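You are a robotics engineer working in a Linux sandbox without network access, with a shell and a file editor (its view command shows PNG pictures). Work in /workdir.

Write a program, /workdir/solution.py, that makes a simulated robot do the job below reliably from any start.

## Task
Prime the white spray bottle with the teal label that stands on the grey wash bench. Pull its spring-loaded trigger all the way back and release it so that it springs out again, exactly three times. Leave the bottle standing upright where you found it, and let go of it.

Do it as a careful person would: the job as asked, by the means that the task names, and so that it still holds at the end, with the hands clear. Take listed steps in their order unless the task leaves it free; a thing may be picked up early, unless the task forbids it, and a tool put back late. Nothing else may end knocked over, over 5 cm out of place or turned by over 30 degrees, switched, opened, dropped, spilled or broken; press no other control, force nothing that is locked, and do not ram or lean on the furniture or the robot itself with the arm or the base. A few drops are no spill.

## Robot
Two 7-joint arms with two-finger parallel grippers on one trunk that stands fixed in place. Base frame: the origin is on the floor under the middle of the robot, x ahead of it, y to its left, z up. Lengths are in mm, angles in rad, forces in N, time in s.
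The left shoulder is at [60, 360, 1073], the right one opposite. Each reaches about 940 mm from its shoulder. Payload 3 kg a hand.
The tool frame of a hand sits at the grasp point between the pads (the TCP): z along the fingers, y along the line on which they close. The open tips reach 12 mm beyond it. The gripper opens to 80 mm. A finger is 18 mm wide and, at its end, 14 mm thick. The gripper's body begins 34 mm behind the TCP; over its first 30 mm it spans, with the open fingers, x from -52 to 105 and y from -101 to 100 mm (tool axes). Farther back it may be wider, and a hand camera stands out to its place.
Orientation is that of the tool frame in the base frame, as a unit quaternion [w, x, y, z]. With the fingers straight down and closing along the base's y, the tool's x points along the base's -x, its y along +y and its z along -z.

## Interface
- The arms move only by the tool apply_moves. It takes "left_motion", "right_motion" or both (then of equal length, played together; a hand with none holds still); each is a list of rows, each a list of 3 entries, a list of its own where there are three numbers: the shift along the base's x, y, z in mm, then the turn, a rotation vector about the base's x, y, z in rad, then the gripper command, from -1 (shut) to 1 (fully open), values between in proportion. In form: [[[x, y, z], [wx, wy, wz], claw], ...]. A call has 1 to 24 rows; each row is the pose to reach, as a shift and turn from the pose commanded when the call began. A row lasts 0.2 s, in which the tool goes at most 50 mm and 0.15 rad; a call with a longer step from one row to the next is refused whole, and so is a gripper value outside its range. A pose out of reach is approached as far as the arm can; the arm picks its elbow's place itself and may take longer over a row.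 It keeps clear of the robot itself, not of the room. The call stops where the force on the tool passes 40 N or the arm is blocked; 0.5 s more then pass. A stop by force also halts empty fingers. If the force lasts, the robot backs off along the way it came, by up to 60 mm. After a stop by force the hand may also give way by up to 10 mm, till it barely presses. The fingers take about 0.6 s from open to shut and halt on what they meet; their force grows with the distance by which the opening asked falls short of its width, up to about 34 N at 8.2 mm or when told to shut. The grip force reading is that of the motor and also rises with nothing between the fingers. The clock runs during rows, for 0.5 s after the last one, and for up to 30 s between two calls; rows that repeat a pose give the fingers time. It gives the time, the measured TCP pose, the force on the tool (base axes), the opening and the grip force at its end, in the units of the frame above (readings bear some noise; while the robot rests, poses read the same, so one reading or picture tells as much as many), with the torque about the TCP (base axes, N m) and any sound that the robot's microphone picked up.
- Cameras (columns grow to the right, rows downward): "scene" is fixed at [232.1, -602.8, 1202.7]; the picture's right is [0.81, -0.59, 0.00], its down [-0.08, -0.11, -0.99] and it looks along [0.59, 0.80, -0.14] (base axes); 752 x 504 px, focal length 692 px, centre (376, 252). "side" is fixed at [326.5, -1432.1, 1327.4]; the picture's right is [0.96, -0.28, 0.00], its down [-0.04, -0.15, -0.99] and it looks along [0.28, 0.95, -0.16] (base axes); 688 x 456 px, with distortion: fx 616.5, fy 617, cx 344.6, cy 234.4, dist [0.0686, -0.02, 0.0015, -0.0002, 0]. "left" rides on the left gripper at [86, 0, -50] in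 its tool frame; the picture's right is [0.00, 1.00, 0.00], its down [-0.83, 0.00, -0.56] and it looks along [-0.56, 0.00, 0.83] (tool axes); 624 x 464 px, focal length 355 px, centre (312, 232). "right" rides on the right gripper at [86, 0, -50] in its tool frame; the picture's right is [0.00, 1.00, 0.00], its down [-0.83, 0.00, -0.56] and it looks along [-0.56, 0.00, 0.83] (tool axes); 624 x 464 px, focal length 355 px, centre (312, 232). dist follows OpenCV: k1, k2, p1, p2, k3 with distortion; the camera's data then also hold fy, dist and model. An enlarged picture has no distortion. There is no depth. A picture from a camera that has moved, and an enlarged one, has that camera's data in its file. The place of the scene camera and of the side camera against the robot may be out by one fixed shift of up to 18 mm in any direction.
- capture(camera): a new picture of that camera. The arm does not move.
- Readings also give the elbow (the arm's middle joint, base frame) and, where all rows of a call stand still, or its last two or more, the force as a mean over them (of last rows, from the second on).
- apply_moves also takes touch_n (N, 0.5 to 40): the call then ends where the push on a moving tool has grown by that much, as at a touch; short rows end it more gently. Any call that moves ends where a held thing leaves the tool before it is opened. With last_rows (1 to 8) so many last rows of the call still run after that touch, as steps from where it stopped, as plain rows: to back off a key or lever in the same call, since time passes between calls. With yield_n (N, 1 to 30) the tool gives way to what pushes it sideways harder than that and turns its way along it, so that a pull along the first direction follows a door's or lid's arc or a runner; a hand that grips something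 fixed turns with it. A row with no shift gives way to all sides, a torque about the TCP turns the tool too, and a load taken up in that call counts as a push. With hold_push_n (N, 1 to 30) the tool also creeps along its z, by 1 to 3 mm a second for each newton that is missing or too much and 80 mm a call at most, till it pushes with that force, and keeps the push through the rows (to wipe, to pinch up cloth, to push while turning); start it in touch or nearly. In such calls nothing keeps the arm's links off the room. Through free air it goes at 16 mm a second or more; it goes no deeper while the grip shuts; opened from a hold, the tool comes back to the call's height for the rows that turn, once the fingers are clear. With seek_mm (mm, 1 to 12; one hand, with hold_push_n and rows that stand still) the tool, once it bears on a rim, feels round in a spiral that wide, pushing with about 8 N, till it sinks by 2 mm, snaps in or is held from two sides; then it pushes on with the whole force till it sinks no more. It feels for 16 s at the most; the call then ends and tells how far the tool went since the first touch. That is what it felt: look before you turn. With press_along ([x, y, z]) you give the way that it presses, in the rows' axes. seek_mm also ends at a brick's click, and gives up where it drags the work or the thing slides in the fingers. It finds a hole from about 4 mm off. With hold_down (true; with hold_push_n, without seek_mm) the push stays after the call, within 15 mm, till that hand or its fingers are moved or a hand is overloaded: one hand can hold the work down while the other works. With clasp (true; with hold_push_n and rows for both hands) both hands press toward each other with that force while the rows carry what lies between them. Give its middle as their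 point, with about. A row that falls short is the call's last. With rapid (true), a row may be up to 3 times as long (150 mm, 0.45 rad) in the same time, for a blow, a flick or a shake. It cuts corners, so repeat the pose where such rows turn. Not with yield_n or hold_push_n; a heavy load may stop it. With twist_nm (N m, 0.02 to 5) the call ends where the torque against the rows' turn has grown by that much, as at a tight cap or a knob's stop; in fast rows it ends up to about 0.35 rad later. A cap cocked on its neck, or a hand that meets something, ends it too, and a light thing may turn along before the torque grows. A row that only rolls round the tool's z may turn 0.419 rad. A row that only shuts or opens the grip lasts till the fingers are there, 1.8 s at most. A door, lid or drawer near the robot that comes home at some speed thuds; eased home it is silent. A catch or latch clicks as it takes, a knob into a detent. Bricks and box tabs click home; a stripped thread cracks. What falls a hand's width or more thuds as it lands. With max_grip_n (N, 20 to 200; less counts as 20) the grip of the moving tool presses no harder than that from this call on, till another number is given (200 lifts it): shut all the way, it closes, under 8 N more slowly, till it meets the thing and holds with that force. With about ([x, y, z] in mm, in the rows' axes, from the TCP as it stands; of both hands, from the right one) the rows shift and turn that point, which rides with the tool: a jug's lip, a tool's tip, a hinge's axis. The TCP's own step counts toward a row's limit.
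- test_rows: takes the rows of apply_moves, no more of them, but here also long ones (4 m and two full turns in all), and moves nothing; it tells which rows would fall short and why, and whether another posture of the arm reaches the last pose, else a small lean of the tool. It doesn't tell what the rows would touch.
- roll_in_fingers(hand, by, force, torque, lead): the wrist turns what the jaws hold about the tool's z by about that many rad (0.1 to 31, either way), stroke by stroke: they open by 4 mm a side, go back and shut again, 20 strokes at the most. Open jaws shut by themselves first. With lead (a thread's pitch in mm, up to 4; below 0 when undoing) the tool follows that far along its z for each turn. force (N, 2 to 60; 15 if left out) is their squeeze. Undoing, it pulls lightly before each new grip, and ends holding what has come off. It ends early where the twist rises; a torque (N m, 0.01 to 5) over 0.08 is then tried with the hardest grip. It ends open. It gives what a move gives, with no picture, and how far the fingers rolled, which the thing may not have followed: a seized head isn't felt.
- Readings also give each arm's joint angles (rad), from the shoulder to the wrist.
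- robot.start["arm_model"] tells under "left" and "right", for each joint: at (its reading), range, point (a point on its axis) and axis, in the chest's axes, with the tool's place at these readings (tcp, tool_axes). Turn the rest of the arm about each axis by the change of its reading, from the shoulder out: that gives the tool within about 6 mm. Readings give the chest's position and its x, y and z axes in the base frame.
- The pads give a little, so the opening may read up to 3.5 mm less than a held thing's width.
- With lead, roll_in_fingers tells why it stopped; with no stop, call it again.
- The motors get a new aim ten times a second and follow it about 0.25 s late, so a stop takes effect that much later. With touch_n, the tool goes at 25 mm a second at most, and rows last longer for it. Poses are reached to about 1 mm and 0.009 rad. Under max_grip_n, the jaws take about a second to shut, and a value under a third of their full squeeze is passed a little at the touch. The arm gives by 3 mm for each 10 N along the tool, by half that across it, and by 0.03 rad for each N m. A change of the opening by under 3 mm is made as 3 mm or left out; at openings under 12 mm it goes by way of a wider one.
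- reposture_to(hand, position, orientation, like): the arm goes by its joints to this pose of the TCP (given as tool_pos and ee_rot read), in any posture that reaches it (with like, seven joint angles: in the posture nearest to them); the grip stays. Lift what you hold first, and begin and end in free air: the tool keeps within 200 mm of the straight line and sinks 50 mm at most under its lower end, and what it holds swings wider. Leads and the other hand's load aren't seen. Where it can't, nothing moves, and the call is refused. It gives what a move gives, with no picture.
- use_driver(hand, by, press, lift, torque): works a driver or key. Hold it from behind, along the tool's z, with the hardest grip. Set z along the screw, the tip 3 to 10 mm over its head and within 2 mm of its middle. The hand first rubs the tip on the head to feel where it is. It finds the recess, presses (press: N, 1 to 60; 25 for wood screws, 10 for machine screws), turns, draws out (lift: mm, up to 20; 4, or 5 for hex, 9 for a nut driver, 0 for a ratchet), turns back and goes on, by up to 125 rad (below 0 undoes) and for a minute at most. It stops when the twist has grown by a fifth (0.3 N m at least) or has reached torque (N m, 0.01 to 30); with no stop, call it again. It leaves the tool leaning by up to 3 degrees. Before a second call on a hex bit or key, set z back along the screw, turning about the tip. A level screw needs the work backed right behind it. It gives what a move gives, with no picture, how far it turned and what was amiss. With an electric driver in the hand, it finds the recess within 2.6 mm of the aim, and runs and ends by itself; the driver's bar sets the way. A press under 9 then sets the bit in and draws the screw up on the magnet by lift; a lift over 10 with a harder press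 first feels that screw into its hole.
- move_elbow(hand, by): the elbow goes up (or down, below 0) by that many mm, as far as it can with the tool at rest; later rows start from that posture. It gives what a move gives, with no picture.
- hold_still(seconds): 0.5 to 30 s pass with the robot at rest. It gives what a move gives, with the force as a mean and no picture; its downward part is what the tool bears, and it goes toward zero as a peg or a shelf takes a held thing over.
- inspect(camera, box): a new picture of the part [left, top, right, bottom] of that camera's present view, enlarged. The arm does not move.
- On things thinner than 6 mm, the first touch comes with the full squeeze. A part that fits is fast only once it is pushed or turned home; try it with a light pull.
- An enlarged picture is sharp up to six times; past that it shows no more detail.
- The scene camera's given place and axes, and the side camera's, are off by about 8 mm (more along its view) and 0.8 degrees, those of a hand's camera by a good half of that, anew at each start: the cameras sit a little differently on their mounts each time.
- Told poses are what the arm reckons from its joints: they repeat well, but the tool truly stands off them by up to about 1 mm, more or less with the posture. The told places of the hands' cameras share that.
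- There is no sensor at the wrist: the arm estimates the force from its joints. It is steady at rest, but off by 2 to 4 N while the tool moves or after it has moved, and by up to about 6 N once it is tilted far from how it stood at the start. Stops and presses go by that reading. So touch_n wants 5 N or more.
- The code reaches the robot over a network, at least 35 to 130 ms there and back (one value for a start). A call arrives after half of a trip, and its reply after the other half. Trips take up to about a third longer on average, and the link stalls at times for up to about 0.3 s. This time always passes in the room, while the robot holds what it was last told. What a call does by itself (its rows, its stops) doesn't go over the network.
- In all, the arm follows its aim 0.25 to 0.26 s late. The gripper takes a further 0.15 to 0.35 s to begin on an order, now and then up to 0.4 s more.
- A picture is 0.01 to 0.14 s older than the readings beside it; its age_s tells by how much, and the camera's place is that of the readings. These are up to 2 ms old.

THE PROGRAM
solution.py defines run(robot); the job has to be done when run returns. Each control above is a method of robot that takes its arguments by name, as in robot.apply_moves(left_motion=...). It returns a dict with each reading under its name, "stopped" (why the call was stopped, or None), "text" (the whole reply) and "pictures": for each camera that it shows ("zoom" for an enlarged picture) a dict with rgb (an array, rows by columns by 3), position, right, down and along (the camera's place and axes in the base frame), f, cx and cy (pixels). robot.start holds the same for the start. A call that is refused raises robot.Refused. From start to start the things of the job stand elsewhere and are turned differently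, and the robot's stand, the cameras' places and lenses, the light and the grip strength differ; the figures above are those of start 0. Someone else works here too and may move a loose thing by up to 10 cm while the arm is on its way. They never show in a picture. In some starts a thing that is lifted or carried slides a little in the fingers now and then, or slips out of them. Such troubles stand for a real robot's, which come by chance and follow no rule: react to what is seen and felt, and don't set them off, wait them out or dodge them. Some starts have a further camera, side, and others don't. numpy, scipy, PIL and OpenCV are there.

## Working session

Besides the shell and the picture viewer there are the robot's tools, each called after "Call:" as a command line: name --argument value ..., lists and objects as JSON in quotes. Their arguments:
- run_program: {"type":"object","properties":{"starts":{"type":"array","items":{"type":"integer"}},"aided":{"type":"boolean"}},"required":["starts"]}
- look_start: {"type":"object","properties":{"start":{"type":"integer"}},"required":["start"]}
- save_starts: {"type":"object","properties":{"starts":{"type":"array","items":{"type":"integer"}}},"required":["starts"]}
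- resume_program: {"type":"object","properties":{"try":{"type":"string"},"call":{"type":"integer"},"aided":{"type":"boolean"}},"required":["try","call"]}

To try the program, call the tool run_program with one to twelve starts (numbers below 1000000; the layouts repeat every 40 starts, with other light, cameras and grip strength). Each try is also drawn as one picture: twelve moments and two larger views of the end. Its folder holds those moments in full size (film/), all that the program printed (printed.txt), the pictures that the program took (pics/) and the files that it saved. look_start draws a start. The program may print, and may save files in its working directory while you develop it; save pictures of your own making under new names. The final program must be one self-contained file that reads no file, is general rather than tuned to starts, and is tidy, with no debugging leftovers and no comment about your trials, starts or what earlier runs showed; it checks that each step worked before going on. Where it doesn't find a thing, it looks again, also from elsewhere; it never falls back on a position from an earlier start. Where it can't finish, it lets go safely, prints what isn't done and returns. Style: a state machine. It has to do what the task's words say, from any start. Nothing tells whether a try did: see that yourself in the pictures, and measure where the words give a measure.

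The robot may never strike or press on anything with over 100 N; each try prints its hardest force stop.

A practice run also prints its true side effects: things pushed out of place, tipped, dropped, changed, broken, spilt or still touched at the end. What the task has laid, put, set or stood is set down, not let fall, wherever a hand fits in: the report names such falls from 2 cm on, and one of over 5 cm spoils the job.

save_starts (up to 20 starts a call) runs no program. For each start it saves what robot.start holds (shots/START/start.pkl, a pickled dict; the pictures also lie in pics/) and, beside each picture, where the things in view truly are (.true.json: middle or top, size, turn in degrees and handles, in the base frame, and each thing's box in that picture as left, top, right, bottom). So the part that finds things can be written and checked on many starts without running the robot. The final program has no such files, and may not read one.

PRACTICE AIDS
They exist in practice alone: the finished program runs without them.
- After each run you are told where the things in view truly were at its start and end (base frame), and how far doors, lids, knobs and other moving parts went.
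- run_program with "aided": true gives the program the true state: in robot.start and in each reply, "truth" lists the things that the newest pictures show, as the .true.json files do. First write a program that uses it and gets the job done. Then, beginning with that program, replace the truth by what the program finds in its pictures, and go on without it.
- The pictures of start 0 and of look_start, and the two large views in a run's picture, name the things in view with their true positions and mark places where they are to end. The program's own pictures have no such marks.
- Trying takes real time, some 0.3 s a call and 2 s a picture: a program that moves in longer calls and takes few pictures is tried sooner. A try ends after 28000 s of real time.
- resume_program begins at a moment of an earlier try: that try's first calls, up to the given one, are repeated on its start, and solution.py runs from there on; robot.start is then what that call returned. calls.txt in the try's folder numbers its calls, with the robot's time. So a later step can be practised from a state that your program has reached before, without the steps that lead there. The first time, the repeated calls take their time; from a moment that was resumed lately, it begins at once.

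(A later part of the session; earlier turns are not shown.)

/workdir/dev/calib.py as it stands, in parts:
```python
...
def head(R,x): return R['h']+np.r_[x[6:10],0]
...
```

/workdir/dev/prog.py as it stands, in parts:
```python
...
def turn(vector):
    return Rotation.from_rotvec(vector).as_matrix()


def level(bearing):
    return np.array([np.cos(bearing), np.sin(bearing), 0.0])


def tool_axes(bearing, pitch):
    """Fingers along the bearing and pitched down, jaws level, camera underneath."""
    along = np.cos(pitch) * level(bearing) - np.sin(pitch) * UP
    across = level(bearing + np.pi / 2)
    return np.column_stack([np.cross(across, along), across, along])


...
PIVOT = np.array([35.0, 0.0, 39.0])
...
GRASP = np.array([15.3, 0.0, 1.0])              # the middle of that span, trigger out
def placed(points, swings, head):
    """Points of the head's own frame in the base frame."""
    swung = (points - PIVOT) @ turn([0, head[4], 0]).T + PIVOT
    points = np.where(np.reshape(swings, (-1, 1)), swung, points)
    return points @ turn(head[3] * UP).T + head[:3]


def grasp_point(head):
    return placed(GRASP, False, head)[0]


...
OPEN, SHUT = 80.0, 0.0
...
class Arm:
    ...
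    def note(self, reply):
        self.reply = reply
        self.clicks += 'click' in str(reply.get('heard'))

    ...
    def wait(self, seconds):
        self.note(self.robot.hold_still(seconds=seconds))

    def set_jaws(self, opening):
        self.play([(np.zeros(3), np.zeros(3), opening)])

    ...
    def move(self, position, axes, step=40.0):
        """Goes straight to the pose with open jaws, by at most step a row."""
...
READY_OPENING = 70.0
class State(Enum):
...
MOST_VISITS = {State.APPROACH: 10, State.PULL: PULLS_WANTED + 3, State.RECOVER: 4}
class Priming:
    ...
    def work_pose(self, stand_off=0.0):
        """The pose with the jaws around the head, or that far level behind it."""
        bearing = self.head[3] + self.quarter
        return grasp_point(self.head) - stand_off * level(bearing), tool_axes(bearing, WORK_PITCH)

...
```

```bash
cd /workdir; for d in runs/013_start112 runs/013_start109 ; do echo $d; grep -A100 -m1 CENTRE $d/out.txt | cut -c1-150; done; grep -c click runs/013*/out.txt
```

```text
runs/013_start112
CENTRE
    FIT [ 834.2   13.1 1068.2] ov0.84 y134.6 a-0.2
PULL
  apply_moves  t19.8 [823.7, 23.6, 1068.5] w70.1 g0 F [-1.0, 0.9, 0.4]    
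  apply_moves  t22.3 [827.1, 20.2, 1068.1] w52.2 g44 F [-0.5, 0.7, -0.8] click   
  hold_still   t23.6 [827.8, 20.0, 1068.1] w52.2 g45 F [-0.9, 1.2, -2.3]    
    FIT [ 834.    12.4 1068.3] ov0.81 y134.6 a21.2
RELEASE
  apply_moves  t25.5 [827.1, 20.3, 1070.2] w80.0 g0 F [-1.0, 3.7, 1.3]    
  apply_moves  t26.2 [824.3, 23.5, 1068.8] w80.0 g0 F [1.0, 1.7, -1.6]    
  hold_still   t27.3 [823.8, 23.7, 1069.0] w80.0 g0 F [-0.1, 1.8, -1.1]    
CENTRE
    FIT [ 830.7   18.9 1068.3] ov0.82 y134.3 a-1.3
  apply_moves  t29.8 [819.8, 29.6, 1068.6] w80.0 g0 F [1.4, 0.7, 0.7]    
    FIT [ 830.7   18.6 1068.3] ov0.84 y134.6 a-0.4
PULL
  apply_moves  t31.6 [820.9, 29.1, 1067.5] w70.1 g0 F [1.8, 1.2, 0.8]    
  apply_moves  t34.1 [823.9, 26.0, 1067.0] w50.6 g43 F [1.1, 0.1, 0.9] click   
  hold_still   t35.5 [823.9, 26.2, 1067.4] w50.2 g40 F [1.2, 1.0, 0.0]    
    FIT [ 829.4   19.1 1068.8] ov0.74 y136.3 a21.8
RELEASE
  apply_moves  t38.0 [824.2, 25.0, 1067.8] w80.0 g0 F [-1.4, 1.9, 0.4]    
  apply_moves  t39.0 [820.0, 30.0, 1069.2] w80.0 g0 F [-1.0, 0.7, -0.4]    
  hold_still   t40.0 [819.8, 30.2, 1069.2] w80.0 g0 F [-1.1, 0.8, -0.4]    
CENTRE
    FIT [ 824.    25.4 1069.3] ov0.81 y134.6 a-0.7
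  apply_moves  t41.9 [813.6, 35.4, 1070.9] w80.0 g0 F [2.4, -0.2, 0.4]    
    FIT [ 818.3   30.4 1069. ] ov0.84 y134.5 a-2.3
  apply_moves  t43.6 [807.5, 41.5, 1068.9] w80.0 g0 F [0.6, -1.1, -0.3]    
    FIT [ 818.4   30.1 1068.7] ov0.84 y135.2 a-0.5
PULL
  apply_moves  t45.4 [807.5, 41.7, 1069.2] w70.1 g0 F [-0.2, -0.3, -0.4]    
  apply_moves  t47.4 [811.3, 38.0, 1069.0] w52.8 g40 F [-1.9, 0.7, 0.3] click   
  hold_still   t48.8 [811.3, 38.0, 1069.0] w52.8 g40 F [-1.9, 0.7, 0.3]    
    FIT [ 817.9   30.5 1068.4] ov0.85 y135.2 a20.7
RELEASE
  apply_moves  t50.5 [811.3, 37.9, 1069.0] w79.7 g0 F [-1.5, 0.3, 0.7]    
  apply_moves  t51.2 [807.8, 40.7, 1069.6] w79.7 g0 F [0.0, -0.1, -0.2]    
  hold_still   t52.3 [807.8, 40.8, 1070.0] w79.7 g0 F [0.1, 0.0, -0.2]    
CENTRE
    FIT [ 817.5   31.1 1068.6] ov0.85 y135.4 a-0.5
WITHDRAW
  apply_moves  t54.6 [793.7, 26.9, 1070.2] w79.7 g0 F [-0.5, 1.0, 0.1]    
  apply_moves  t56.2 [765.4, -2.1, 1069.6] w79.7 g0 F [2.2, 3.0, 1.8]    
  apply_moves  t57.6 [701.7, -65.9, 1069.7] w79.7 g0 F [1.1, 2.2, -0.4]    
CHECK
    FIT [ 817.6   31.  1067.8] ov0.94 y134.9 a-0.4
runs/013_start109
CENTRE
    FIT [ 905.2  -56.9 1069.9] ov0.79 y135.7 a-0.1
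PULL
  apply_moves  t21.4 [894.4, -46.6, 1071.2] w70.0 g0 F [0.8, -3.0, 3.7]    
  apply_moves  t23.7 [898.3, -50.0, 1069.8] w52.8 g21 F [1.1, -2.2, 3.2] click   
  hold_still   t25.2 [898.1, -49.7, 1070.1] w52.8 g21 F [0.3, -1.9, 1.4]    
    FIT [ 905.2  -57.8 1070. ] ov0.75 y136.3 a20.9
RELEASE
  apply_moves  t28.0 [898.0, -50.3, 1070.8] w79.8 g0 F [0.5, -2.3, 4.7]    
  apply_moves  t28.8 [894.6, -46.8, 1071.1] w79.8 g0 F [0.6, -3.3, 4.3]    
  hold_still   t30.0 [894.4, -46.6, 1071.2] w79.8 g0 F [0.7, -3.6, 4.3]    
CENTRE
    FIT [ 907.2  -66.  1069.4] ov0.70 y139.2 a-0.2
  apply_moves  t31.9 [895.9, -55.9, 1070.0] w79.8 g0 F [0.5, -2.1, 3.9]    
    FIT [ 907.   -66.  1069.4] ov0.72 y139.5 a0.1
PULL
  apply_moves  t33.9 [895.9, -55.8, 1069.9] w69.8 g0 F [0.6, -2.2, 3.8]    
  apply_moves  t35.7 [899.9, -59.9, 1069.8] w52.7 g21 F [2.0, -2.9, 3.7] click   
  hold_still   t37.2 [899.8, -59.9, 1069.8] w52.7 g20 F [1.9, -2.9, 3.8]    
    FIT [ 907.7  -66.9 1069.2] ov0.66 y140.7 a21.0
RELEASE
  apply_moves  t39.1 [899.9, -59.6, 1069.7] w79.7 g0 F [1.4, -3.1, 4.0]    
  apply_moves  t40.4 [896.1, -56.5, 1070.8] w79.7 g0 F [2.4, -3.4, 3.1]    
  hold_still   t41.5 [896.0, -56.2, 1070.7] w79.7 g0 F [2.4, -3.5, 3.1]    
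CENTRE
    FIT [ 907.4  -65.5 1069.5] ov0.77 y139.2 a0.2
PULL
  apply_moves  t43.2 [896.0, -56.2, 1070.7] w69.7 g0 F [2.4, -3.5, 3.0]    
  apply_moves  t45.3 [899.7, -59.7, 1070.2] w52.9 g21 F [-1.4, -1.5, 1.9] click   
  hold_still   t46.8 [899.8, -59.7, 1070.2] w52.9 g21 F [-1.5, -1.5, 1.9]    
    FIT [ 907.9  -66.3 1069.4] ov0.69 y139.5 a21.1
RELEASE
  apply_moves  t48.8 [899.9, -60.0, 1070.4] w79.9 g0 F [-0.2, -2.6, 1.8]    
  apply_moves  t49.9 [895.9, -55.1, 1071.0] w79.9 g0 F [0.4, -3.8, 2.3]    
  hold_still   t51.1 [895.9, -55.1, 1071.2] w79.9 g0 F [0.3, -3.7, 2.3]    
CENTRE
    FIT [ 906.3  -65.6 1069.6] ov0.75 y139.8 a-0.0
WITHDRAW
  apply_moves  t53.5 [882.5, -70.5, 1071.0] w79.9 g0 F [0.4, -0.7, 3.1]    
  apply_moves  t55.3 [856.6, -100.2, 1070.9] w79.9 g0 F [0.9, -1.4, 1.3]    
  apply_moves  t56.8 [797.3, -168.6, 1070.9] w79.9 g0 F [2.6, -1.9, 3.2]    
CHECK
    FIT [ 905.7  -65.3 1070.9] ov0.96 y138.8 a0.2
runs/013_start102/out.txt:3
runs/013_start103/out.txt:3
runs/013_start104/out.txt:3
runs/013_start105/out.txt:3
runs/013_start106/out.txt:3
runs/013_start107/out.txt:3
runs/013_start109/out.txt:3
runs/013_start110/out.txt:3
runs/013_start111/out.txt:3
runs/013_start112/out.txt:3
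runs/013_start113/out.txt:3
runs/013_start114/out.txt:3
```

```bash
cd /workdir; cat > dev/exp.py <<'EOF'


# ======== experiment
CONF = {'A': (5.6, 1, 30, 0), 'B': (3.5, 1, 30, 0), 'C': (7.5, 1, 30, 0), 'D': (5.6, 3.5, 30, 0), 'E': (5.6, 1, 25, 0),
        'G': (5.6, 1, 30, 0.035), 'H': (5.6, 3.5, 200, 0), 'I': (7.5, 3.5, 30, 0)}
SEQ = list(CONF) * 3
PULLS_WANTED = len(SEQ); MOST_VISITS[State.PULL] = len(SEQ)
class X(Priming):
    k = 0; before = None
    def centre(self):
        if self.k < len(SEQ): GRASP[2] = CONF[SEQ[self.k]][1]
        s = super().centre()
        if self.before is not None:
            d = self.head[:3] - self.before[:3]
            print(self.info, 'creep %.1f %.1f %.1f' % (d @ level(self.head[3]), d @ level(self.head[3] - np.pi / 2), np.degrees(self.head[3] - self.before[3])), file=self.out, flush=True)
        self.before = self.head
        return s
    def pull(self):
        name = SEQ[self.k]; sh, z, mg, roll = CONF[name]; self.k += 1; a = self.arm
        a.move(*self.work_pose(), step=4.0)
        a.set_jaws(READY_OPENING)
        shift = -sh * level(self.head[3]); c = a.clicks
        w = -roll * level(self.head[3] - np.pi / 2)
        rows = [(0.4 * shift, np.zeros(3), READY_OPENING), (shift, np.zeros(3), SHUT)]
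        if roll: rows += [(shift, np.zeros(3), SHUT), (shift, w, SHUT)]
        a.note(self.robot.apply_moves(**a.rows(rows), max_grip_n=mg))
        T = lambda: {t['name']: t for t in a.reply['truth']}
        a1 = T()['spray bottle trigger']['now']; st = a.reply['stopped']; w1 = a.opening
        a.wait(0.8); t = T(); b = t['spray bottle']
        d = np.array(t['spray bottle trigger']['pivot']) - placed(PIVOT, False, self.head)[0]
        self.info = '%s clicks %d a %d %d w %.1f %.1f g %.0f head %.1f %.1f tilt %d foot %s %s' % (name, a.clicks - c, a1, t['spray bottle trigger']['now'], w1, a.opening, a.reply['right_finger_force'], d @ level(self.head[3]), d[2], b['tilt'], b['foot_top_z'][0], 'STOP' if st else '-')
        self.pulls += 1
        return State.RELEASE
def run(robot):
    x = X(robot); x.out = open('out.txt', 'w'); x.run(); print('.' * 10)
EOF
cat dev/prog.py dev/exp.py > solution.py; python3 -c "import solution"
```

```text
(no output)
```

Call:
run_program --starts '[109,112,111,114,107,47]' --aided true

```text
start 109: the program ran to its end; ended at 293 s after 251 calls; force stops 0; side effects: none; picture: runs/014_start109/film.png
truly, at the start (base frame, mm): spray bottle trigger middle [877.0, -29.0, 1085.0], turned to -0.0 degrees (shut 0.0, open 20.0); spray bottle middle [903.0, -55.0, 995.0], turned -45.0 degrees; washing machine start button middle [614.0, 211.0, 760.0], slid to -0.0 (shut 0.0, open 2.0); washing machine power button middle [539.0, 285.0, 760.0], slid to -0.0 (shut 0.0, open 2.0)
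truly, at the end (base frame, mm): spray bottle trigger middle [862.0, -58.0, 1085.0], turned to -0.0 degrees (shut 0.0, open 20.0); spray bottle middle [895.0, -75.0, 995.0], turned -27.0 degrees; nail brush middle [1103.0, -42.0, 877.0], turned -35.0 degrees; washing machine program dial middle [424.0, 389.0, 776.0], turned to -0.0 degrees (shut 0.0, open 315.0); hand towel middle [622.0, 580.0, 861.0], its own corners [[378.0, 525.0, 853.0], [385.0, 519.0, 859.0], [386.0, 514.0, 864.0], [394.0, 532.0, 870.0]], 26% lying open
truly, parts that move: spray bottle trigger turns from 0 (shut) to 20 (open) degrees: -0 at the start, -0 to 20 on the way, -0 at the end; washing machine start button slides from 0 (shut) to 2 (open) mm: -0 at the start, -0 to -0 on the way, -0 at the end; washing machine power button slides from 0 (shut) to 2 (open) mm: -0 at the start, -0 to -0 on the way, -0 at the end; washing machine program dial turns from 0 (shut) to 315 (open) degrees: -0 at the start, -0 to -0 on the way, -0 at the end
Done: 24 pulls; the bottle stands free, 20 mm from where it stood.
..........

start 112: the program ran to its end; ended at 268 s after 247 calls; force stops 0; side effects: none; picture: runs/014_start112/film.png
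truly, at the start (base frame, mm): spray bottle trigger middle [807.0, 42.0, 1085.0], turned to -0.0 degrees (shut 0.0, open 20.0); washing machine start button middle [543.0, 281.0, 760.0], slid to -0.0 (shut 0.0, open 2.0); washing machine power button middle [469.0, 356.0, 760.0], slid to -0.0 (shut 0.0, open 2.0); spray bottle middle [833.0, 16.0, 995.0], turned -45.0 degrees; washing machine program dial middle [353.0, 459.0, 776.0], turned to -0.0 degrees (shut 0.0, open 315.0)
truly, at the end (base frame, mm): spray bottle trigger middle [820.0, -7.0, 1085.0], turned to -0.0 degrees (shut 0.0, open 20.0); spray bottle middle [855.0, -19.0, 995.0], turned -19.0 degrees; nail brush middle [1032.0, 28.0, 877.0], turned -35.0 degrees; scrubbing brush middle [1158.0, -53.0, 902.0], turned -60.0 degrees; washing machine power button middle [469.0, 356.0, 760.0], slid to -0.0 (shut 0.0, open 2.0); washing machine program dial middle [353.0, 459.0, 776.0], turned to -0.0 degrees (shut 0.0, open 315.0)
truly, parts that move: spray bottle trigger turns from 0 (shut) to 20 (open) degrees: -0 at the start, -0 to 20 on the way, -0 at the end; washing machine start button slides from 0 (shut) to 2 (open) mm: -0 at the start, -0 to -0 on the way, -0 at the end; washing machine power button slides from 0 (shut) to 2 (open) mm: -0 at the start, -0 to -0 on the way, -0 at the end; washing machine program dial turns from 0 (shut) to 315 (open) degrees: -0 at the start, -0 to -0 on the way, -0 at the end
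Not done: the trigger was pulled 24 times, but the bottle is 41 mm and 25 degrees from where it stood.
..........

start 111: the program ran to its end; ended at 267 s after 247 calls; force stops 0; side effects: none; picture: runs/014_start111/film.png
truly, at the start (base frame, mm): spray bottle trigger middle [842.0, 6.0, 1085.0], turned to -0.0 degrees (shut 0.0, open 20.0); washing machine start button middle [578.0, 246.0, 760.0], slid to -0.0 (shut 0.0, open 2.0); washing machine power button middle [504.0, 320.0, 760.0], slid to -0.0 (shut 0.0, open 2.0); washing machine program dial middle [389.0, 424.0, 776.0], turned to -0.0 degrees (shut 0.0, open 315.0); spray bottle middle [868.0, -19.0, 995.0], turned -45.0 degrees
truly, at the end (base frame, mm): spray bottle trigger middle [832.0, -16.0, 1085.0], turned to -0.0 degrees (shut 0.0, open 20.0); spray bottle middle [864.0, -34.0, 995.0], turned -29.0 degrees; nail brush middle [1068.0, -7.0, 877.0], turned -35.0 degrees; washing machine program dial middle [389.0, 424.0, 776.0], turned to -0.0 degrees (shut 0.0, open 315.0); washing machine power button middle [504.0, 320.0, 760.0], slid to -0.0 (shut 0.0, open 2.0)
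truly, parts that move: spray bottle trigger turns from 0 (shut) to 20 (open) degrees: -0 at the start, -0 to 20 on the way, -0 at the end; washing machine start button slides from 0 (shut) to 2 (open) mm: -0 at the start, -0 to -0 on the way, -0 at the end; washing machine power button slides from 0 (shut) to 2 (open) mm: -0 at the start, -0 to -0 on the way, -0 at the end; washing machine program dial turns from 0 (shut) to 315 (open) degrees: -0 at the start, -0 to -0 on the way, -0 at the end
Done: 24 pulls; the bottle stands free, 15 mm from where it stood.
..........

start 114: the program ran to its end; ended at 266 s after 243 calls; force stops 0; side effects: none; picture: runs/014_start114/film.png
truly, at the start (base frame, mm): spray bottle trigger middle [877.0, -29.0, 1085.0], turned to -0.0 degrees (shut 0.0, open 20.0); washing machine power button middle [539.0, 285.0, 760.0], slid to -0.0 (shut 0.0, open 2.0); washing machine start button middle [614.0, 211.0, 760.0], slid to -0.0 (shut 0.0, open 2.0); spray bottle middle [903.0, -55.0, 995.0], turned -45.0 degrees; washing machine program dial middle [424.0, 389.0, 776.0], turned to -0.0 degrees (shut 0.0, open 315.0)
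truly, at the end (base frame, mm): spray bottle trigger middle [876.0, -61.0, 1085.0], turned to -0.0 degrees (shut 0.0, open 20.0); spray bottle middle [909.0, -78.0, 995.0], turned -26.0 degrees; nail brush middle [1103.0, -42.0, 877.0], turned -35.0 degrees; scrubbing brush middle [1229.0, -124.0, 902.0], turned -60.0 degrees; hand towel middle [622.0, 580.0, 861.0], its own corners [[378.0, 525.0, 853.0], [385.0, 519.0, 859.0], [386.0, 514.0, 864.0], [394.0, 532.0, 870.0]], 26% lying open
truly, parts that move: spray bottle trigger turns from 0 (shut) to 20 (open) degrees: -0 at the start, -0 to 20 on the way, -0 at the end; washing machine power button slides from 0 (shut) to 2 (open) mm: -0 at the start, -0 to -0 on the way, -0 at the end; washing machine start button slides from 0 (shut) to 2 (open) mm: -0 at the start, -0 to -0 on the way, -0 at the end; washing machine program dial turns from 0 (shut) to 315 (open) degrees: -0 at the start, -0 to -0 on the way, -0 at the end
Done: 24 pulls; the bottle stands free, 23 mm from where it stood.
..........

start 107: the program ran to its end; ended at 266 s after 245 calls; force stops 0; side effects: none; picture: runs/014_start107/film.png
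truly, at the start (base frame, mm): spray bottle trigger middle [807.0, -29.0, 1085.0], turned to -0.0 degrees (shut 0.0, open 20.0); washing machine start button middle [543.0, 211.0, 760.0], slid to -0.0 (shut 0.0, open 2.0); washing machine power button middle [469.0, 285.0, 760.0], slid to -0.0 (shut 0.0, open 2.0); hand towel middle [552.0, 580.0, 861.0], its own corners [[307.0, 525.0, 853.0], [314.0, 519.0, 859.0], [315.0, 514.0, 864.0], [323.0, 532.0, 870.0]], 26% lying open
truly, at the end (base frame, mm): spray bottle trigger middle [800.0, -62.0, 1085.0], turned to -0.0 degrees (shut 0.0, open 20.0); spray bottle middle [833.0, -76.0, 995.0], turned -24.0 degrees; nail brush middle [1032.0, -42.0, 877.0], turned -35.0 degrees; hand towel middle [552.0, 580.0, 861.0], its own corners [[307.0, 525.0, 853.0], [314.0, 519.0, 859.0], [315.0, 514.0, 864.0], [323.0, 532.0, 870.0]], 26% lying open; washing machine program dial middle [353.0, 389.0, 776.0], turned to -0.0 degrees (shut 0.0, open 315.0); scrubbing brush middle [1158.0, -124.0, 902.0], turned -60.0 degrees; washing machine power button middle [469.0, 285.0, 760.0], slid to -0.0 (shut 0.0, open 2.0)
truly, parts that move: spray bottle trigger turns from 0 (shut) to 20 (open) degrees: -0 at the start, -0 to 20 on the way, -0 at the end; washing machine start button slides from 0 (shut) to 2 (open) mm: -0 at the start, -0 to -0 on the way, -0 at the end; washing machine power button slides from 0 (shut) to 2 (open) mm: -0 at the start, -0 to -0 on the way, -0 at the end; washing machine program dial turns from 0 (shut) to 315 (open) degrees: -0 at the start, -0 to -0 on the way, -0 at the end
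Not done: the trigger was pulled 24 times, but the bottle is 20 mm and 20 degrees from where it stood.
..........

start 47: the program ran to its end; ended at 277 s after 250 calls; force stops 0; side effects: spray was pushed out of place; picture: runs/014_start47/film.png
truly, at the start (base frame, mm): spray bottle trigger middle [877.0, -29.0, 1085.0], turned to -0.0 degrees (shut 0.0, open 20.0); washing machine start button middle [614.0, 211.0, 760.0], slid to -0.0 (shut 0.0, open 2.0); washing machine power button middle [539.0, 285.0, 760.0], slid to -0.0 (shut 0.0, open 2.0); washing machine program dial middle [424.0, 389.0, 776.0], turned to -0.0 degrees (shut 0.0, open 315.0); hand towel middle [622.0, 580.0, 861.0], its own corners [[378.0, 525.0, 853.0], [385.0, 519.0, 859.0], [386.0, 514.0, 864.0], [394.0, 532.0, 870.0]], 26% lying open; spray bottle middle [903.0, -55.0, 995.0], turned -45.0 degrees
truly, at the end (base frame, mm): spray bottle trigger middle [902.0, -98.0, 1085.0], turned to -0.0 degrees (shut 0.0, open 20.0); spray bottle middle [936.0, -110.0, 995.0], turned -18.0 degrees; nail brush middle [1103.0, -42.0, 877.0], turned -35.0 degrees; scrubbing brush middle [1229.0, -124.0, 902.0], turned -60.0 degrees; face cloth middle [1031.0, 193.0, 869.0], its own corners [[1046.0, 374.0, 863.0], [860.0, 181.0, 863.0], [1042.0, 41.0, 863.0], [1194.0, 168.0, 863.0]], 73% lying open; plastic cup middle [1322.0, -21.0, 910.0], turned -135.0 degrees; hand towel middle [622.0, 580.0, 861.0], its own corners [[378.0, 525.0, 853.0], [385.0, 519.0, 859.0], [386.0, 514.0, 864.0], [394.0, 532.0, 870.0]], 26% lying open
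truly, parts that move: spray bottle trigger turns from 0 (shut) to 20 (open) degrees: -0 at the start, -0 to 20 on the way, -0 at the end; washing machine start button slides from 0 (shut) to 2 (open) mm: -0 at the start, -0 to -0 on the way, -0 at the end; washing machine power button slides from 0 (shut) to 2 (open) mm: -0 at the start, -0 to -0 on the way, -0 at the end; washing machine program dial turns from 0 (shut) to 315 (open) degrees: -0 at the start, -0 to -0 on the way, -0 at the end
Setback in CENTRE: the right hand fell short by 8 mm
Setback in RECOVER: the right hand fell short by 7 mm
Setback in RECOVER: the right hand fell short by 7 mm
Setback in RECOVER: the right hand fell short by 6 mm
Setback in RECOVER: the right hand fell short by 6 mm
Not done: 22 of 24 pulls were made (RECOVER: the right hand fell short by 6 mm).
Setback in GIVE_UP: the right hand fell short by 6 mm
..........
```

```bash
cd /workdir; cat > dev/sumexp.py <<'EOF'
import sys,glob,numpy as np,collections
np.set_printoptions(suppress=True,precision=1,linewidth=200)
D=collections.defaultdict(list)
for f in sorted(glob.glob('runs/%s*/out.txt'%sys.argv[1])):
    for l in open(f):
        w=l.split()
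        D[w[0]].append([float(w[i]) for i in (2,4,5,7,8,10,12,13,15,20,21,22)]+[w[18]=='STOP'])
print('   clicks a1 a2 w1 w2 g headu headz tilt | creep u, fwd, yaw, stop')
for k,v in D.items():
    v=np.array(v); print(k,len(v),'mean',v.mean(0)); print('      min',v.min(0)); print('      max',v.max(0))
EOF
python3 dev/sumexp.py 014; cat runs/014_start112/out.txt runs/014_start109/out.txt
```

```text
   clicks a1 a2 w1 w2 g headu headz tilt | creep u, fwd, yaw, stop
A 18 mean [ 1.  20.  20.  52.7 52.7 26.5 -0.3  0.2  0.4  0.8 -0.5  0.3  0. ]
      min [ 1.  20.  20.  52.4 52.4 19.  -1.4 -1.2  0.  -6.2 -5.  -0.2  0. ]
      max [ 1.  20.  20.  53.  53.  30.   0.9  1.9  1.   3.1  0.4  3.3  0. ]
B 18 mean [ 1.  20.  20.  52.8 52.8 26.4  1.7 -0.3  0.1  1.2 -0.2  0.2  0. ]
      min [ 1.  20.  20.  52.5 52.5 20.   0.8 -1.2  0.  -1.2 -0.5 -0.2  0. ]
      max [ 1.  20.  20.  53.  53.  30.   2.4  0.8  1.   4.4  0.1  0.4  0. ]
C 18 mean [ 1.  20.  20.  52.6 52.6 26.6 -2.2  0.8  0.9  1.2 -0.2  0.1  0. ]
      min [ 1.  20.  20.  51.8 51.7 21.  -3.9 -0.   0.  -0.3 -0.9 -0.4  0. ]
      max [ 1.  20.  20.  52.8 52.8 30.  -0.5  2.7  2.   4.4  0.3  0.6  0. ]
D 18 mean [ 1.  20.  20.  53.1 53.1 26.4 -0.3  0.2  0.3 -3.9 -1.5  2.   0. ]
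      min [  1.   20.   20.   52.8  52.8  21.   -1.6  -1.    0.  -17.   -5.6  -0.2   0. ]
      max [ 1.  20.  20.  53.3 53.3 30.   1.2  2.6  1.   2.5  0.   9.   0. ]
E 18 mean [ 1.  19.8 20.  52.8 52.7 22.8 -0.   0.1  0.3  1.1 -0.2  0.2  0. ]
      min [ 1.  18.  20.  51.5 51.5 20.  -1.6 -0.9  0.  -1.6 -1.4 -0.1  0. ]
      max [ 1.  20.  20.  53.7 53.  26.   5.8  1.9  2.   5.7  1.1  0.7  0. ]
G 17 mean [ 1.  20.  20.  52.5 52.4 26.   0.3  0.   0.1 -2.4 -0.9  1.2  0. ]
      min [  1.   20.   20.   51.7  51.7  20.   -1.2  -0.9   0.  -18.1  -5.1  -0.3   0. ]
      max [ 1.  20.  20.  52.8 52.8 30.   1.4  2.2  1.   3.1  0.5  7.2  0. ]
H 17 mean [ 1.  20.  20.  53.  53.  33.1 -0.2  0.3  0.5 -3.3 -1.9  2.2  0. ]
      min [  1.   20.   20.   52.8  52.8  20.   -0.9  -0.9   0.  -17.   -8.3   0.    0. ]
      max [ 1.  20.  20.  53.3 53.3 45.   0.9  1.9  1.   2.4  0.1 10.   0. ]
I 17 mean [ 1.  20.  20.  53.  53.  26.6 -2.3  0.8  0.9 -1.2 -1.1  1.2  0. ]
      min [  1.   20.   20.   52.8  52.8  20.   -2.8   0.2   0.  -15.9  -5.7   0.    0. ]
      max [ 1.  20.  20.  53.1 53.1 30.  -1.3  1.9  1.   2.   0.1  7.9  0. ]
A clicks 1 a 20 20 w 52.8 52.8 g 27 head -0.0 1.9 tilt 0 foot 860.0 - creep 0.4 0.4 0.2
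B clicks 1 a 20 20 w 52.8 52.8 g 26 head 2.4 0.8 tilt 0 foot 860.0 - creep 0.9 -0.0 0.3
C clicks 1 a 20 20 w 52.8 52.8 g 28 head -1.3 1.7 tilt 0 foot 860.0 - creep -0.3 -0.2 -0.1
D clicks 1 a 20 20 w 53.1 53.1 g 27 head 1.2 0.6 tilt 0 foot 860.0 - creep -1.0 -1.6 2.1
E clicks 1 a 20 20 w 52.5 52.5 g 22 head 0.2 0.7 tilt 0 foot 860.0 - creep 0.4 -0.2 0.2
G clicks 1 a 20 20 w 52.5 52.2 g 26 head 0.5 0.8 tilt 0 foot 860.0 - creep -0.5 -0.1 0.3
H clicks 1 a 20 20 w 52.8 52.8 g 45 head -0.4 1.7 tilt 1 foot 860.0 - creep 2.0 -0.4 0.2
I clicks 1 a 20 20 w 53.1 53.1 g 27 head -1.6 1.6 tilt 1 foot 860.0 - creep 1.0 -0.6 0.2
A clicks 1 a 20 20 w 52.5 52.5 g 27 head 0.9 0.7 tilt 0 foot 860.0 - creep 0.8 -0.3 -0.1
B clicks 1 a 20 20 w 52.8 52.8 g 26 head 2.2 0.6 tilt 0 foot 860.0 - creep 0.4 -0.2 0.2
C clicks 1 a 20 20 w 52.8 52.8 g 26 head -1.8 1.6 tilt 1 foot 860.0 - creep 0.7 -0.2 -0.1
D clicks 1 a 20 20 w 53.1 53.1 g 26 head 1.1 0.7 tilt 0 foot 860.0 - creep -13.7 -3.3 4.5
E clicks 1 a 19 20 w 53.4 52.8 g 22 head 0.4 1.0 tilt 0 foot 860.0 - creep -0.3 -0.1 0.0
G clicks 1 a 20 20 w 52.5 51.8 g 27 head 0.1 1.9 tilt 0 foot 860.0 - creep 3.1 -0.2 0.1
H clicks 1 a 20 20 w 53.1 53.1 g 45 head 0.6 0.6 tilt 0 foot 860.0 - creep 0.3 0.1 0.2
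I clicks 1 a 20 20 w 53.1 53.1 g 28 head -2.5 1.6 tilt 1 foot 860.0 - creep 1.4 -0.1 -0.0
A clicks 1 a 20 20 w 52.8 52.8 g 26 head -0.3 0.7 tilt 0 foot 860.0 - creep 1.0 -0.5 -0.0
B clicks 1 a 20 20 w 52.8 52.8 g 27 head 1.5 0.7 tilt 0 foot 860.0 - creep 0.7 -0.2 0.3
C clicks 1 a 20 20 w 52.8 52.8 g 26 head -2.6 1.7 tilt 1 foot 860.0 - creep 0.9 -0.2 -0.1
D clicks 1 a 20 20 w 52.8 52.8 g 27 head -0.7 2.6 tilt 1 foot 860.0 - creep -11.0 -5.6 9.0
E clicks 1 a 19 20 w 53.4 52.8 g 22 head -0.3 0.9 tilt 0 foot 860.0 - creep -1.6 -0.3 0.1
G clicks 1 a 20 20 w 52.5 51.8 g 26 head 0.9 0.9 tilt 0 foot 860.0 - creep 0.7 -0.2 0.1
H clicks 1 a 20 20 w 52.8 52.8 g 45 head -0.3 1.9 tilt 1 foot 860.0 - creep -17.0 -4.5 5.1
I clicks 1 a 20 20 w 53.1 53.1 g 27 head -2.7 1.9 tilt 1 foot 860.0 - creep -6.4 -3.4 3.4
A clicks 1 a 20 20 w 53.0 53.0 g 21 head -0.6 -0.5 tilt 0 foot 860.0 - creep 0.1 -0.0 0.1
B clicks 1 a 20 20 w 52.8 52.8 g 20 head 1.5 -0.4 tilt 0 foot 860.0 - creep 1.0 -0.4 0.2
C clicks 1 a 20 20 w 52.8 52.8 g 21 head -2.4 0.5 tilt 1 foot 860.0 - creep 1.6 -0.1 0.2
D clicks 1 a 20 20 w 53.2 53.2 g 21 head -0.4 0.6 tilt 1 foot 860.0 - creep -17.0 -4.5 2.9
E clicks 1 a 20 20 w 52.8 52.8 g 21 head -0.7 1.2 tilt 0 foot 860.0 - creep 1.7 -0.1 0.0
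G clicks 1 a 20 20 w 52.4 52.4 g 20 head -0.2 -0.0 tilt 0 foot 860.0 - creep -0.5 0.5 0.1
H clicks 1 a 20 20 w 53.3 53.3 g 20 head -0.5 -0.1 tilt 0 foot 860.0 - creep -5.2 -1.7 2.0
I clicks 1 a 20 20 w 53.0 53.0 g 21 head -2.2 1.0 tilt 1 foot 860.0 - creep 0.8 0.1 0.5
A clicks 1 a 20 20 w 52.7 52.7 g 19 head -0.8 0.9 tilt 1 foot 860.0 - creep 2.9 -0.7 0.2
B clicks 1 a 20 20 w 53.0 53.0 g 21 head 1.5 -0.0 tilt 0 foot 860.0 - creep 1.1 -0.4 0.2
C clicks 1 a 20 20 w 52.8 52.8 g 21 head -3.3 1.0 tilt 1 foot 860.0 - creep -0.1 -0.6 0.5
D clicks 1 a 20 20 w 53.3 53.2 g 21 head -0.2 0.8 tilt 0 foot 860.0 - creep 2.2 -0.3 0.9
E clicks 1 a 20 20 w 51.5 51.5 g 20 head -0.9 1.9 tilt 2 foot 860.0 - creep 5.4 -1.4 0.7
G clicks 1 a 20 20 w 52.6 52.6 g 20 head 0.7 -0.1 tilt 0 foot 860.0 - creep -0.0 -0.4 0.1
H clicks 1 a 20 20 w 53.0 53.0 g 20 head -0.1 -0.3 tilt 0 foot 860.0 - creep -7.1 -5.3 7.3
I clicks 1 a 20 20 w 53.0 53.0 g 20 head -2.5 1.1 tilt 1 foot 860.0 - creep 1.1 -0.2 0.0
A clicks 1 a 20 20 w 52.4 52.4 g 21 head -0.9 1.1 tilt 1 foot 860.0 - creep 2.3 -0.7 0.2
B clicks 1 a 20 20 w 53.0 53.0 g 21 head 0.8 0.0 tilt 0 foot 860.0 - creep 1.4 -0.4 -0.1
C clicks 1 a 20 20 w 52.3 52.3 g 21 head -2.0 1.0 tilt 1 foot 860.0 - creep 2.3 -0.5 0.1
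D clicks 1 a 20 20 w 53.0 53.0 g 21 head -1.2 -0.0 tilt 0 foot 860.0 - creep -0.0 -0.0 0.0
E clicks 1 a 20 20 w 52.6 52.6 g 21 head -0.7 0.8 tilt 1 foot 860.0 - creep 2.8 -0.4 0.3
G clicks 1 a 20 20 w 52.7 52.7 g 20 head -0.4 -0.2 tilt 0 foot 860.0 - creep -0.1 -0.1 0.3
H clicks 1 a 20 20 w 53.0 53.0 g 21 head -0.7 -0.2 tilt 0 foot 860.0 - creep -2.7 -1.1 0.8
I clicks 1 a 20 20 w 53.0 53.0 g 21 head -2.5 1.0 tilt 1 foot 860.0 - creep 2.0 -0.4 0.5
```

```bash
cd /workdir; python3 - <<'EOF'
s=open('dev/exp.py').read()
a=s.index("CONF ="); b=s.index("SEQ =")
s=s[:a]+"""CONF = {'B': (5, -1, 30, 10, 0), 'C': (5, -2.5, 30, 10, 0), 'D': (5, 1, 30, 5, 0), 'E': (5, -0.5, 30, 5, 0), 'F': (5, 1, 30, 10, 3),
        'G': (5, 3.5, 30, 5, 0), 'H': (5, 3, 30, 10, 3), 'I': (5, -2.5, 30, 5, 0)}
"""+s[b:]
s=s.replace("""        if self.k < len(SEQ): GRASP[2] = CONF[SEQ[self.k]][1]
        s = super""","""        s = super""")
s=s.replace("""    def pull(self):
        name = SEQ[self.k]; sh, z, mg, roll = CONF[name]; self.k += 1; a = self.arm
""","""    pitch = 10; roll = 0
    def work_pose(self, stand_off=0.0):
        bearing = self.head[3] + self.quarter
        return grasp_point(self.head) - stand_off * level(bearing), turn(np.radians(self.roll) * level(bearing)) @ tool_axes(bearing, np.radians(self.pitch))
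    def pull(self):
        name = SEQ[self.k]; sh, z, mg, self.pitch, self.roll = CONF[name]; self.k += 1; a = self.arm; roll = 0; GRASP[2] = z
        a.move(*self.work_pose(), step=4.0)
""")
open('dev/exp.py','w').write(s)
EOF
cat dev/prog.py dev/exp.py > solution.py; python3 -c "
import solution as s,numpy as np
print(s.turn(np.radians(3)*s.level(np.pi/4))@s.tool_axes(np.pi/4,0)[:,1])"
```

```text
[-0.70613772  0.70613772  0.05233596]
```

Call:
run_program --starts '[109,112,111,114,107,47]' --aided true

```text
start 109: the program ran to its end; ended at 321 s after 261 calls; force stops 0; side effects: none; picture: runs/015_start109/film.png
truly, at the start (base frame, mm): spray bottle trigger middle [877.0, -29.0, 1085.0], turned to -0.0 degrees (shut 0.0, open 20.0); spray bottle middle [903.0, -55.0, 995.0], turned -45.0 degrees; washing machine start button middle [614.0, 211.0, 760.0], slid to -0.0 (shut 0.0, open 2.0); washing machine power button middle [539.0, 285.0, 760.0], slid to -0.0 (shut 0.0, open 2.0)
truly, at the end (base frame, mm): spray bottle trigger middle [837.0, -23.0, 1085.0], turned to -0.0 degrees (shut 0.0, open 20.0); spray bottle middle [868.0, -43.0, 995.0], turned -32.0 degrees; nail brush middle [1103.0, -42.0, 877.0], turned -35.0 degrees; washing machine program dial middle [424.0, 389.0, 776.0], turned to -0.0 degrees (shut 0.0, open 315.0); hand towel middle [622.0, 580.0, 861.0], its own corners [[378.0, 525.0, 853.0], [385.0, 519.0, 859.0], [386.0, 514.0, 864.0], [394.0, 532.0, 870.0]], 26% lying open
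truly, parts that move: spray bottle trigger turns from 0 (shut) to 20 (open) degrees: -0 at the start, -0 to 20 on the way, -0 at the end; washing machine start button slides from 0 (shut) to 2 (open) mm: -0 at the start, -0 to -0 on the way, -0 at the end; washing machine power button slides from 0 (shut) to 2 (open) mm: -0 at the start, -0 to -0 on the way, -0 at the end; washing machine program dial turns from 0 (shut) to 315 (open) degrees: -0 at the start, -0 to -0 on the way, -0 at the end
Not done: the trigger was pulled 24 times, but the bottle is 37 mm and 12 degrees from where it stood.
..........

start 112: the program ran to its end; ended at 283 s after 255 calls; force stops 0; side effects: none; picture: runs/015_start112/film.png
truly, at the start (base frame, mm): spray bottle trigger middle [807.0, 42.0, 1085.0], turned to -0.0 degrees (shut 0.0, open 20.0); washing machine start button middle [543.0, 281.0, 760.0], slid to -0.0 (shut 0.0, open 2.0); washing machine power button middle [469.0, 356.0, 760.0], slid to -0.0 (shut 0.0, open 2.0); spray bottle middle [833.0, 16.0, 995.0], turned -45.0 degrees; washing machine program dial middle [353.0, 459.0, 776.0], turned to -0.0 degrees (shut 0.0, open 315.0)
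truly, at the end (base frame, mm): spray bottle trigger middle [767.0, 60.0, 1085.0], turned to -0.0 degrees (shut 0.0, open 20.0); spray bottle middle [795.0, 37.0, 995.0], turned -38.0 degrees; nail brush middle [1032.0, 28.0, 877.0], turned -35.0 degrees; washing machine power button middle [469.0, 356.0, 760.0], slid to -0.0 (shut 0.0, open 2.0); washing machine program dial middle [353.0, 459.0, 776.0], turned to -0.0 degrees (shut 0.0, open 315.0)
truly, parts that move: spray bottle trigger turns from 0 (shut) to 20 (open) degrees: -0 at the start, -0 to 20 on the way, -0 at the end; washing machine start button slides from 0 (shut) to 2 (open) mm: -0 at the start, -0 to -0 on the way, -0 at the end; washing machine power button slides from 0 (shut) to 2 (open) mm: -0 at the start, -0 to -0 on the way, -0 at the end; washing machine program dial turns from 0 (shut) to 315 (open) degrees: -0 at the start, -0 to -0 on the way, -0 at the end
Not done: the trigger was pulled 24 times, but the bottle is 43 mm and 6 degrees from where it stood.
..........

start 111: the program ran to its end; ended at 283 s after 257 calls; force stops 0; side effects: none; picture: runs/015_start111/film.png
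truly, at the start (base frame, mm): spray bottle trigger middle [842.0, 6.0, 1085.0], turned to -0.0 degrees (shut 0.0, open 20.0); washing machine start button middle [578.0, 246.0, 760.0], slid to -0.0 (shut 0.0, open 2.0); washing machine power button middle [504.0, 320.0, 760.0], slid to -0.0 (shut 0.0, open 2.0); washing machine program dial middle [389.0, 424.0, 776.0], turned to -0.0 degrees (shut 0.0, open 315.0); spray bottle middle [868.0, -19.0, 995.0], turned -45.0 degrees
truly, at the end (base frame, mm): spray bottle trigger middle [802.0, 20.0, 1085.0], turned to -0.0 degrees (shut 0.0, open 20.0); spray bottle middle [831.0, -2.0, 995.0], turned -37.0 degrees; nail brush middle [1068.0, -7.0, 877.0], turned -35.0 degrees; washing machine program dial middle [389.0, 424.0, 776.0], turned to -0.0 degrees (shut 0.0, open 315.0); washing machine power button middle [504.0, 320.0, 760.0], slid to -0.0 (shut 0.0, open 2.0)
truly, parts that move: spray bottle trigger turns from 0 (shut) to 20 (open) degrees: -0 at the start, -0 to 20 on the way, -0 at the end; washing machine start button slides from 0 (shut) to 2 (open) mm: -0 at the start, -0 to -0 on the way, -0 at the end; washing machine power button slides from 0 (shut) to 2 (open) mm: -0 at the start, -0 to -0 on the way, -0 at the end; washing machine program dial turns from 0 (shut) to 315 (open) degrees: -0 at the start, -0 to -0 on the way, -0 at the end
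Not done: the trigger was pulled 24 times, but the bottle is 41 mm and 8 degrees from where it stood.
..........

start 114: the program ran to its end; ended at 295 s after 263 calls; force stops 0; side effects: spray was pushed out of place; picture: runs/015_start114/film.png
truly, at the start (base frame, mm): spray bottle trigger middle [877.0, -29.0, 1085.0], turned to -0.0 degrees (shut 0.0, open 20.0); washing machine power button middle [539.0, 285.0, 760.0], slid to -0.0 (shut 0.0, open 2.0); washing machine start button middle [614.0, 211.0, 760.0], slid to -0.0 (shut 0.0, open 2.0); spray bottle middle [903.0, -55.0, 995.0], turned -45.0 degrees; washing machine program dial middle [424.0, 389.0, 776.0], turned to -0.0 degrees (shut 0.0, open 315.0)
truly, at the end (base frame, mm): spray bottle trigger middle [818.0, 1.0, 1085.0], turned to -0.0 degrees (shut 0.0, open 20.0); spray bottle middle [848.0, -21.0, 995.0], turned -37.0 degrees; nail brush middle [1103.0, -42.0, 877.0], turned -35.0 degrees; hand towel middle [622.0, 580.0, 861.0], its own corners [[378.0, 525.0, 853.0], [385.0, 519.0, 859.0], [386.0, 514.0, 864.0], [394.0, 532.0, 870.0]], 26% lying open
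truly, parts that move: spray bottle trigger turns from 0 (shut) to 20 (open) degrees: -0 at the start, -0 to 20 on the way, -0 at the end; washing machine power button slides from 0 (shut) to 2 (open) mm: -0 at the start, -0 to -0 on the way, -0 at the end; washing machine start button slides from 0 (shut) to 2 (open) mm: -0 at the start, -0 to -0 on the way, -0 at the end; washing machine program dial turns from 0 (shut) to 315 (open) degrees: -0 at the start, -0 to -0 on the way, -0 at the end
Not done: the trigger was pulled 24 times, but the bottle is 65 mm and 7 degrees from where it stood.
..........

start 107: the program ran to its end; ended at 293 s after 263 calls; force stops 0; side effects: none; picture: runs/015_start107/film.png
truly, at the start (base frame, mm): spray bottle trigger middle [807.0, -29.0, 1085.0], turned to -0.0 degrees (shut 0.0, open 20.0); washing machine start button middle [543.0, 211.0, 760.0], slid to -0.0 (shut 0.0, open 2.0); washing machine power button middle [469.0, 285.0, 760.0], slid to -0.0 (shut 0.0, open 2.0); hand towel middle [552.0, 580.0, 861.0], its own corners [[307.0, 525.0, 853.0], [314.0, 519.0, 859.0], [315.0, 514.0, 864.0], [323.0, 532.0, 870.0]], 26% lying open
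truly, at the end (base frame, mm): spray bottle trigger middle [754.0, -23.0, 1085.0], turned to -0.0 degrees (shut 0.0, open 20.0); spray bottle middle [784.0, -43.0, 995.0], turned -33.0 degrees; nail brush middle [1032.0, -42.0, 877.0], turned -35.0 degrees; hand towel middle [552.0, 580.0, 861.0], its own corners [[307.0, 525.0, 853.0], [314.0, 519.0, 859.0], [315.0, 514.0, 864.0], [323.0, 532.0, 870.0]], 26% lying open; washing machine program dial middle [353.0, 389.0, 776.0], turned to -0.0 degrees (shut 0.0, open 315.0); washing machine power button middle [469.0, 285.0, 760.0], slid to -0.0 (shut 0.0, open 2.0)
truly, parts that move: spray bottle trigger turns from 0 (shut) to 20 (open) degrees: -0 at the start, -0 to 20 on the way, -0 at the end; washing machine start button slides from 0 (shut) to 2 (open) mm: -0 at the start, -0 to -0 on the way, -0 at the end; washing machine power button slides from 0 (shut) to 2 (open) mm: -0 at the start, -0 to -0 on the way, -0 at the end; washing machine program dial turns from 0 (shut) to 315 (open) degrees: -0 at the start, -0 to -0 on the way, -0 at the end
Not done: the trigger was pulled 24 times, but the bottle is 51 mm and 11 degrees from where it stood.
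..........

start 47: the program ran to its end; ended at 295 s after 263 calls; force stops 0; side effects: spray was pushed out of place; picture: runs/015_start47/film.png
truly, at the start (base frame, mm): spray bottle trigger middle [877.0, -29.0, 1085.0], turned to -0.0 degrees (shut 0.0, open 20.0); washing machine start button middle [614.0, 211.0, 760.0], slid to -0.0 (shut 0.0, open 2.0); washing machine power button middle [539.0, 285.0, 760.0], slid to -0.0 (shut 0.0, open 2.0); washing machine program dial middle [424.0, 389.0, 776.0], turned to -0.0 degrees (shut 0.0, open 315.0); hand towel middle [622.0, 580.0, 861.0], its own corners [[378.0, 525.0, 853.0], [385.0, 519.0, 859.0], [386.0, 514.0, 864.0], [394.0, 532.0, 870.0]], 26% lying open; spray bottle middle [903.0, -55.0, 995.0], turned -45.0 degrees
truly, at the end (base frame, mm): spray bottle trigger middle [814.0, 5.0, 1085.0], turned to -0.0 degrees (shut 0.0, open 20.0); spray bottle middle [844.0, -17.0, 995.0], turned -36.0 degrees; nail brush middle [1103.0, -42.0, 877.0], turned -35.0 degrees; washing machine program dial middle [424.0, 389.0, 776.0], turned to -0.0 degrees (shut 0.0, open 315.0); hand towel middle [622.0, 580.0, 861.0], its own corners [[378.0, 525.0, 853.0], [385.0, 519.0, 859.0], [386.0, 514.0, 864.0], [394.0, 532.0, 870.0]], 26% lying open
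truly, parts that move: spray bottle trigger turns from 0 (shut) to 20 (open) degrees: -0 at the start, -0 to 20 on the way, -0 at the end; washing machine start button slides from 0 (shut) to 2 (open) mm: -0 at the start, -0 to -0 on the way, -0 at the end; washing machine power button slides from 0 (shut) to 2 (open) mm: -0 at the start, -0 to -0 on the way, -0 at the end; washing machine program dial turns from 0 (shut) to 315 (open) degrees: -0 at the start, -0 to -0 on the way, -0 at the end
Not done: the trigger was pulled 24 times, but the bottle is 71 mm and 8 degrees from where it stood.
..........
```

```bash
cd /workdir; python3 dev/sumexp.py 015
```

```text
   clicks a1 a2 w1 w2 g headu headz tilt | creep u, fwd, yaw, stop
B 18 mean [ 1.  20.  20.  51.9 51.9 26.2  0.7  0.1  0.5  2.9 -0.3  0.4  0. ]
      min [ 1.  20.  20.  51.4 51.2 20.  -0.9 -1.1  0.   0.2 -0.9 -0.2  0. ]
      max [ 1.  20.  20.  52.7 52.6 30.   2.6  1.7  1.   7.8  0.5  1.   0. ]
C 18 mean [ 1.  19.6 20.  51.5 51.  26.3  0.9 -0.   0.3  3.5 -0.5  0.3  0. ]
      min [ 1.  15.  20.  50.7 50.2 20.  -0.4 -0.7  0.   0.8 -1.2  0.   0. ]
      max [ 1.  20.  20.  54.1 51.7 30.   2.7  0.7  1.  12.7 -0.2  0.7  0. ]
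D 18 mean [ 1.  20.  20.  52.7 52.7 26.7  0.5 -0.2  0.2  1.1 -0.4  0.2  0. ]
      min [ 1.  20.  20.  52.  52.  21.  -0.4 -1.1  0.  -0.4 -0.8 -0.   0. ]
      max [ 1.  20.  20.  53.  53.1 30.   2.3  1.1  1.   5.1 -0.1  0.6  0. ]
E 18 mean [ 1.  20.  20.  52.2 52.1 26.1  0.7  0.2  0.5  3.  -0.3  0.3  0. ]
      min [ 1.  20.  20.  51.3 50.8 21.  -0.6 -1.2  0.  -0.2 -0.8 -0.1  0. ]
      max [ 1.  20.  20.  52.8 52.7 30.   1.7  2.5  2.  10.3  0.4  0.6  0. ]
F 18 mean [ 1.  20.  20.  53.5 53.5 26.7  0.2 -0.1  0.3  1.4 -0.1  0.4  0. ]
      min [ 1.  20.  20.  53.3 53.3 21.  -1.4 -0.9  0.  -0.1 -0.7 -0.   0. ]
      max [ 1.  20.  20.  53.8 53.8 30.   1.6  0.7  1.   3.5  0.5  0.8  0. ]
G 18 mean [ 1.  20.  20.  53.1 53.1 26.6  0.5 -0.1  0.2 -0.9 -1.4  1.1  0. ]
      min [  1.   20.   20.   52.9  52.9  21.   -0.6  -1.3   0.  -12.9  -5.   -0.2   0. ]
      max [ 1.  20.  20.  53.4 53.3 30.   2.2  0.9  1.   3.4  0.   5.3  0. ]
H 18 mean [ 1.  20.  20.  53.7 53.7 26.6  0.  -0.   0.3  1.  -0.1  0.4  0. ]
      min [ 1.  20.  20.  53.5 53.5 21.  -1.1 -1.   0.  -0.4 -0.9 -0.1  0. ]
      max [ 1.  20.  20.  54.1 54.1 31.   1.3  1.4  1.   3.7  0.3  0.7  0. ]
I 18 mean [ 1.  20.  20.  50.9 50.8 26.1  1.1  0.5  0.7  4.5 -0.9  0.2  0. ]
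      min [ 1.  20.  20.  50.3 50.3 20.  -0.3 -1.1  0.   1.  -1.6 -0.2  0. ]
      max [ 1.  20.  20.  51.5 51.2 30.   2.8  2.3  2.   8.1 -0.5  1.   0. ]
```

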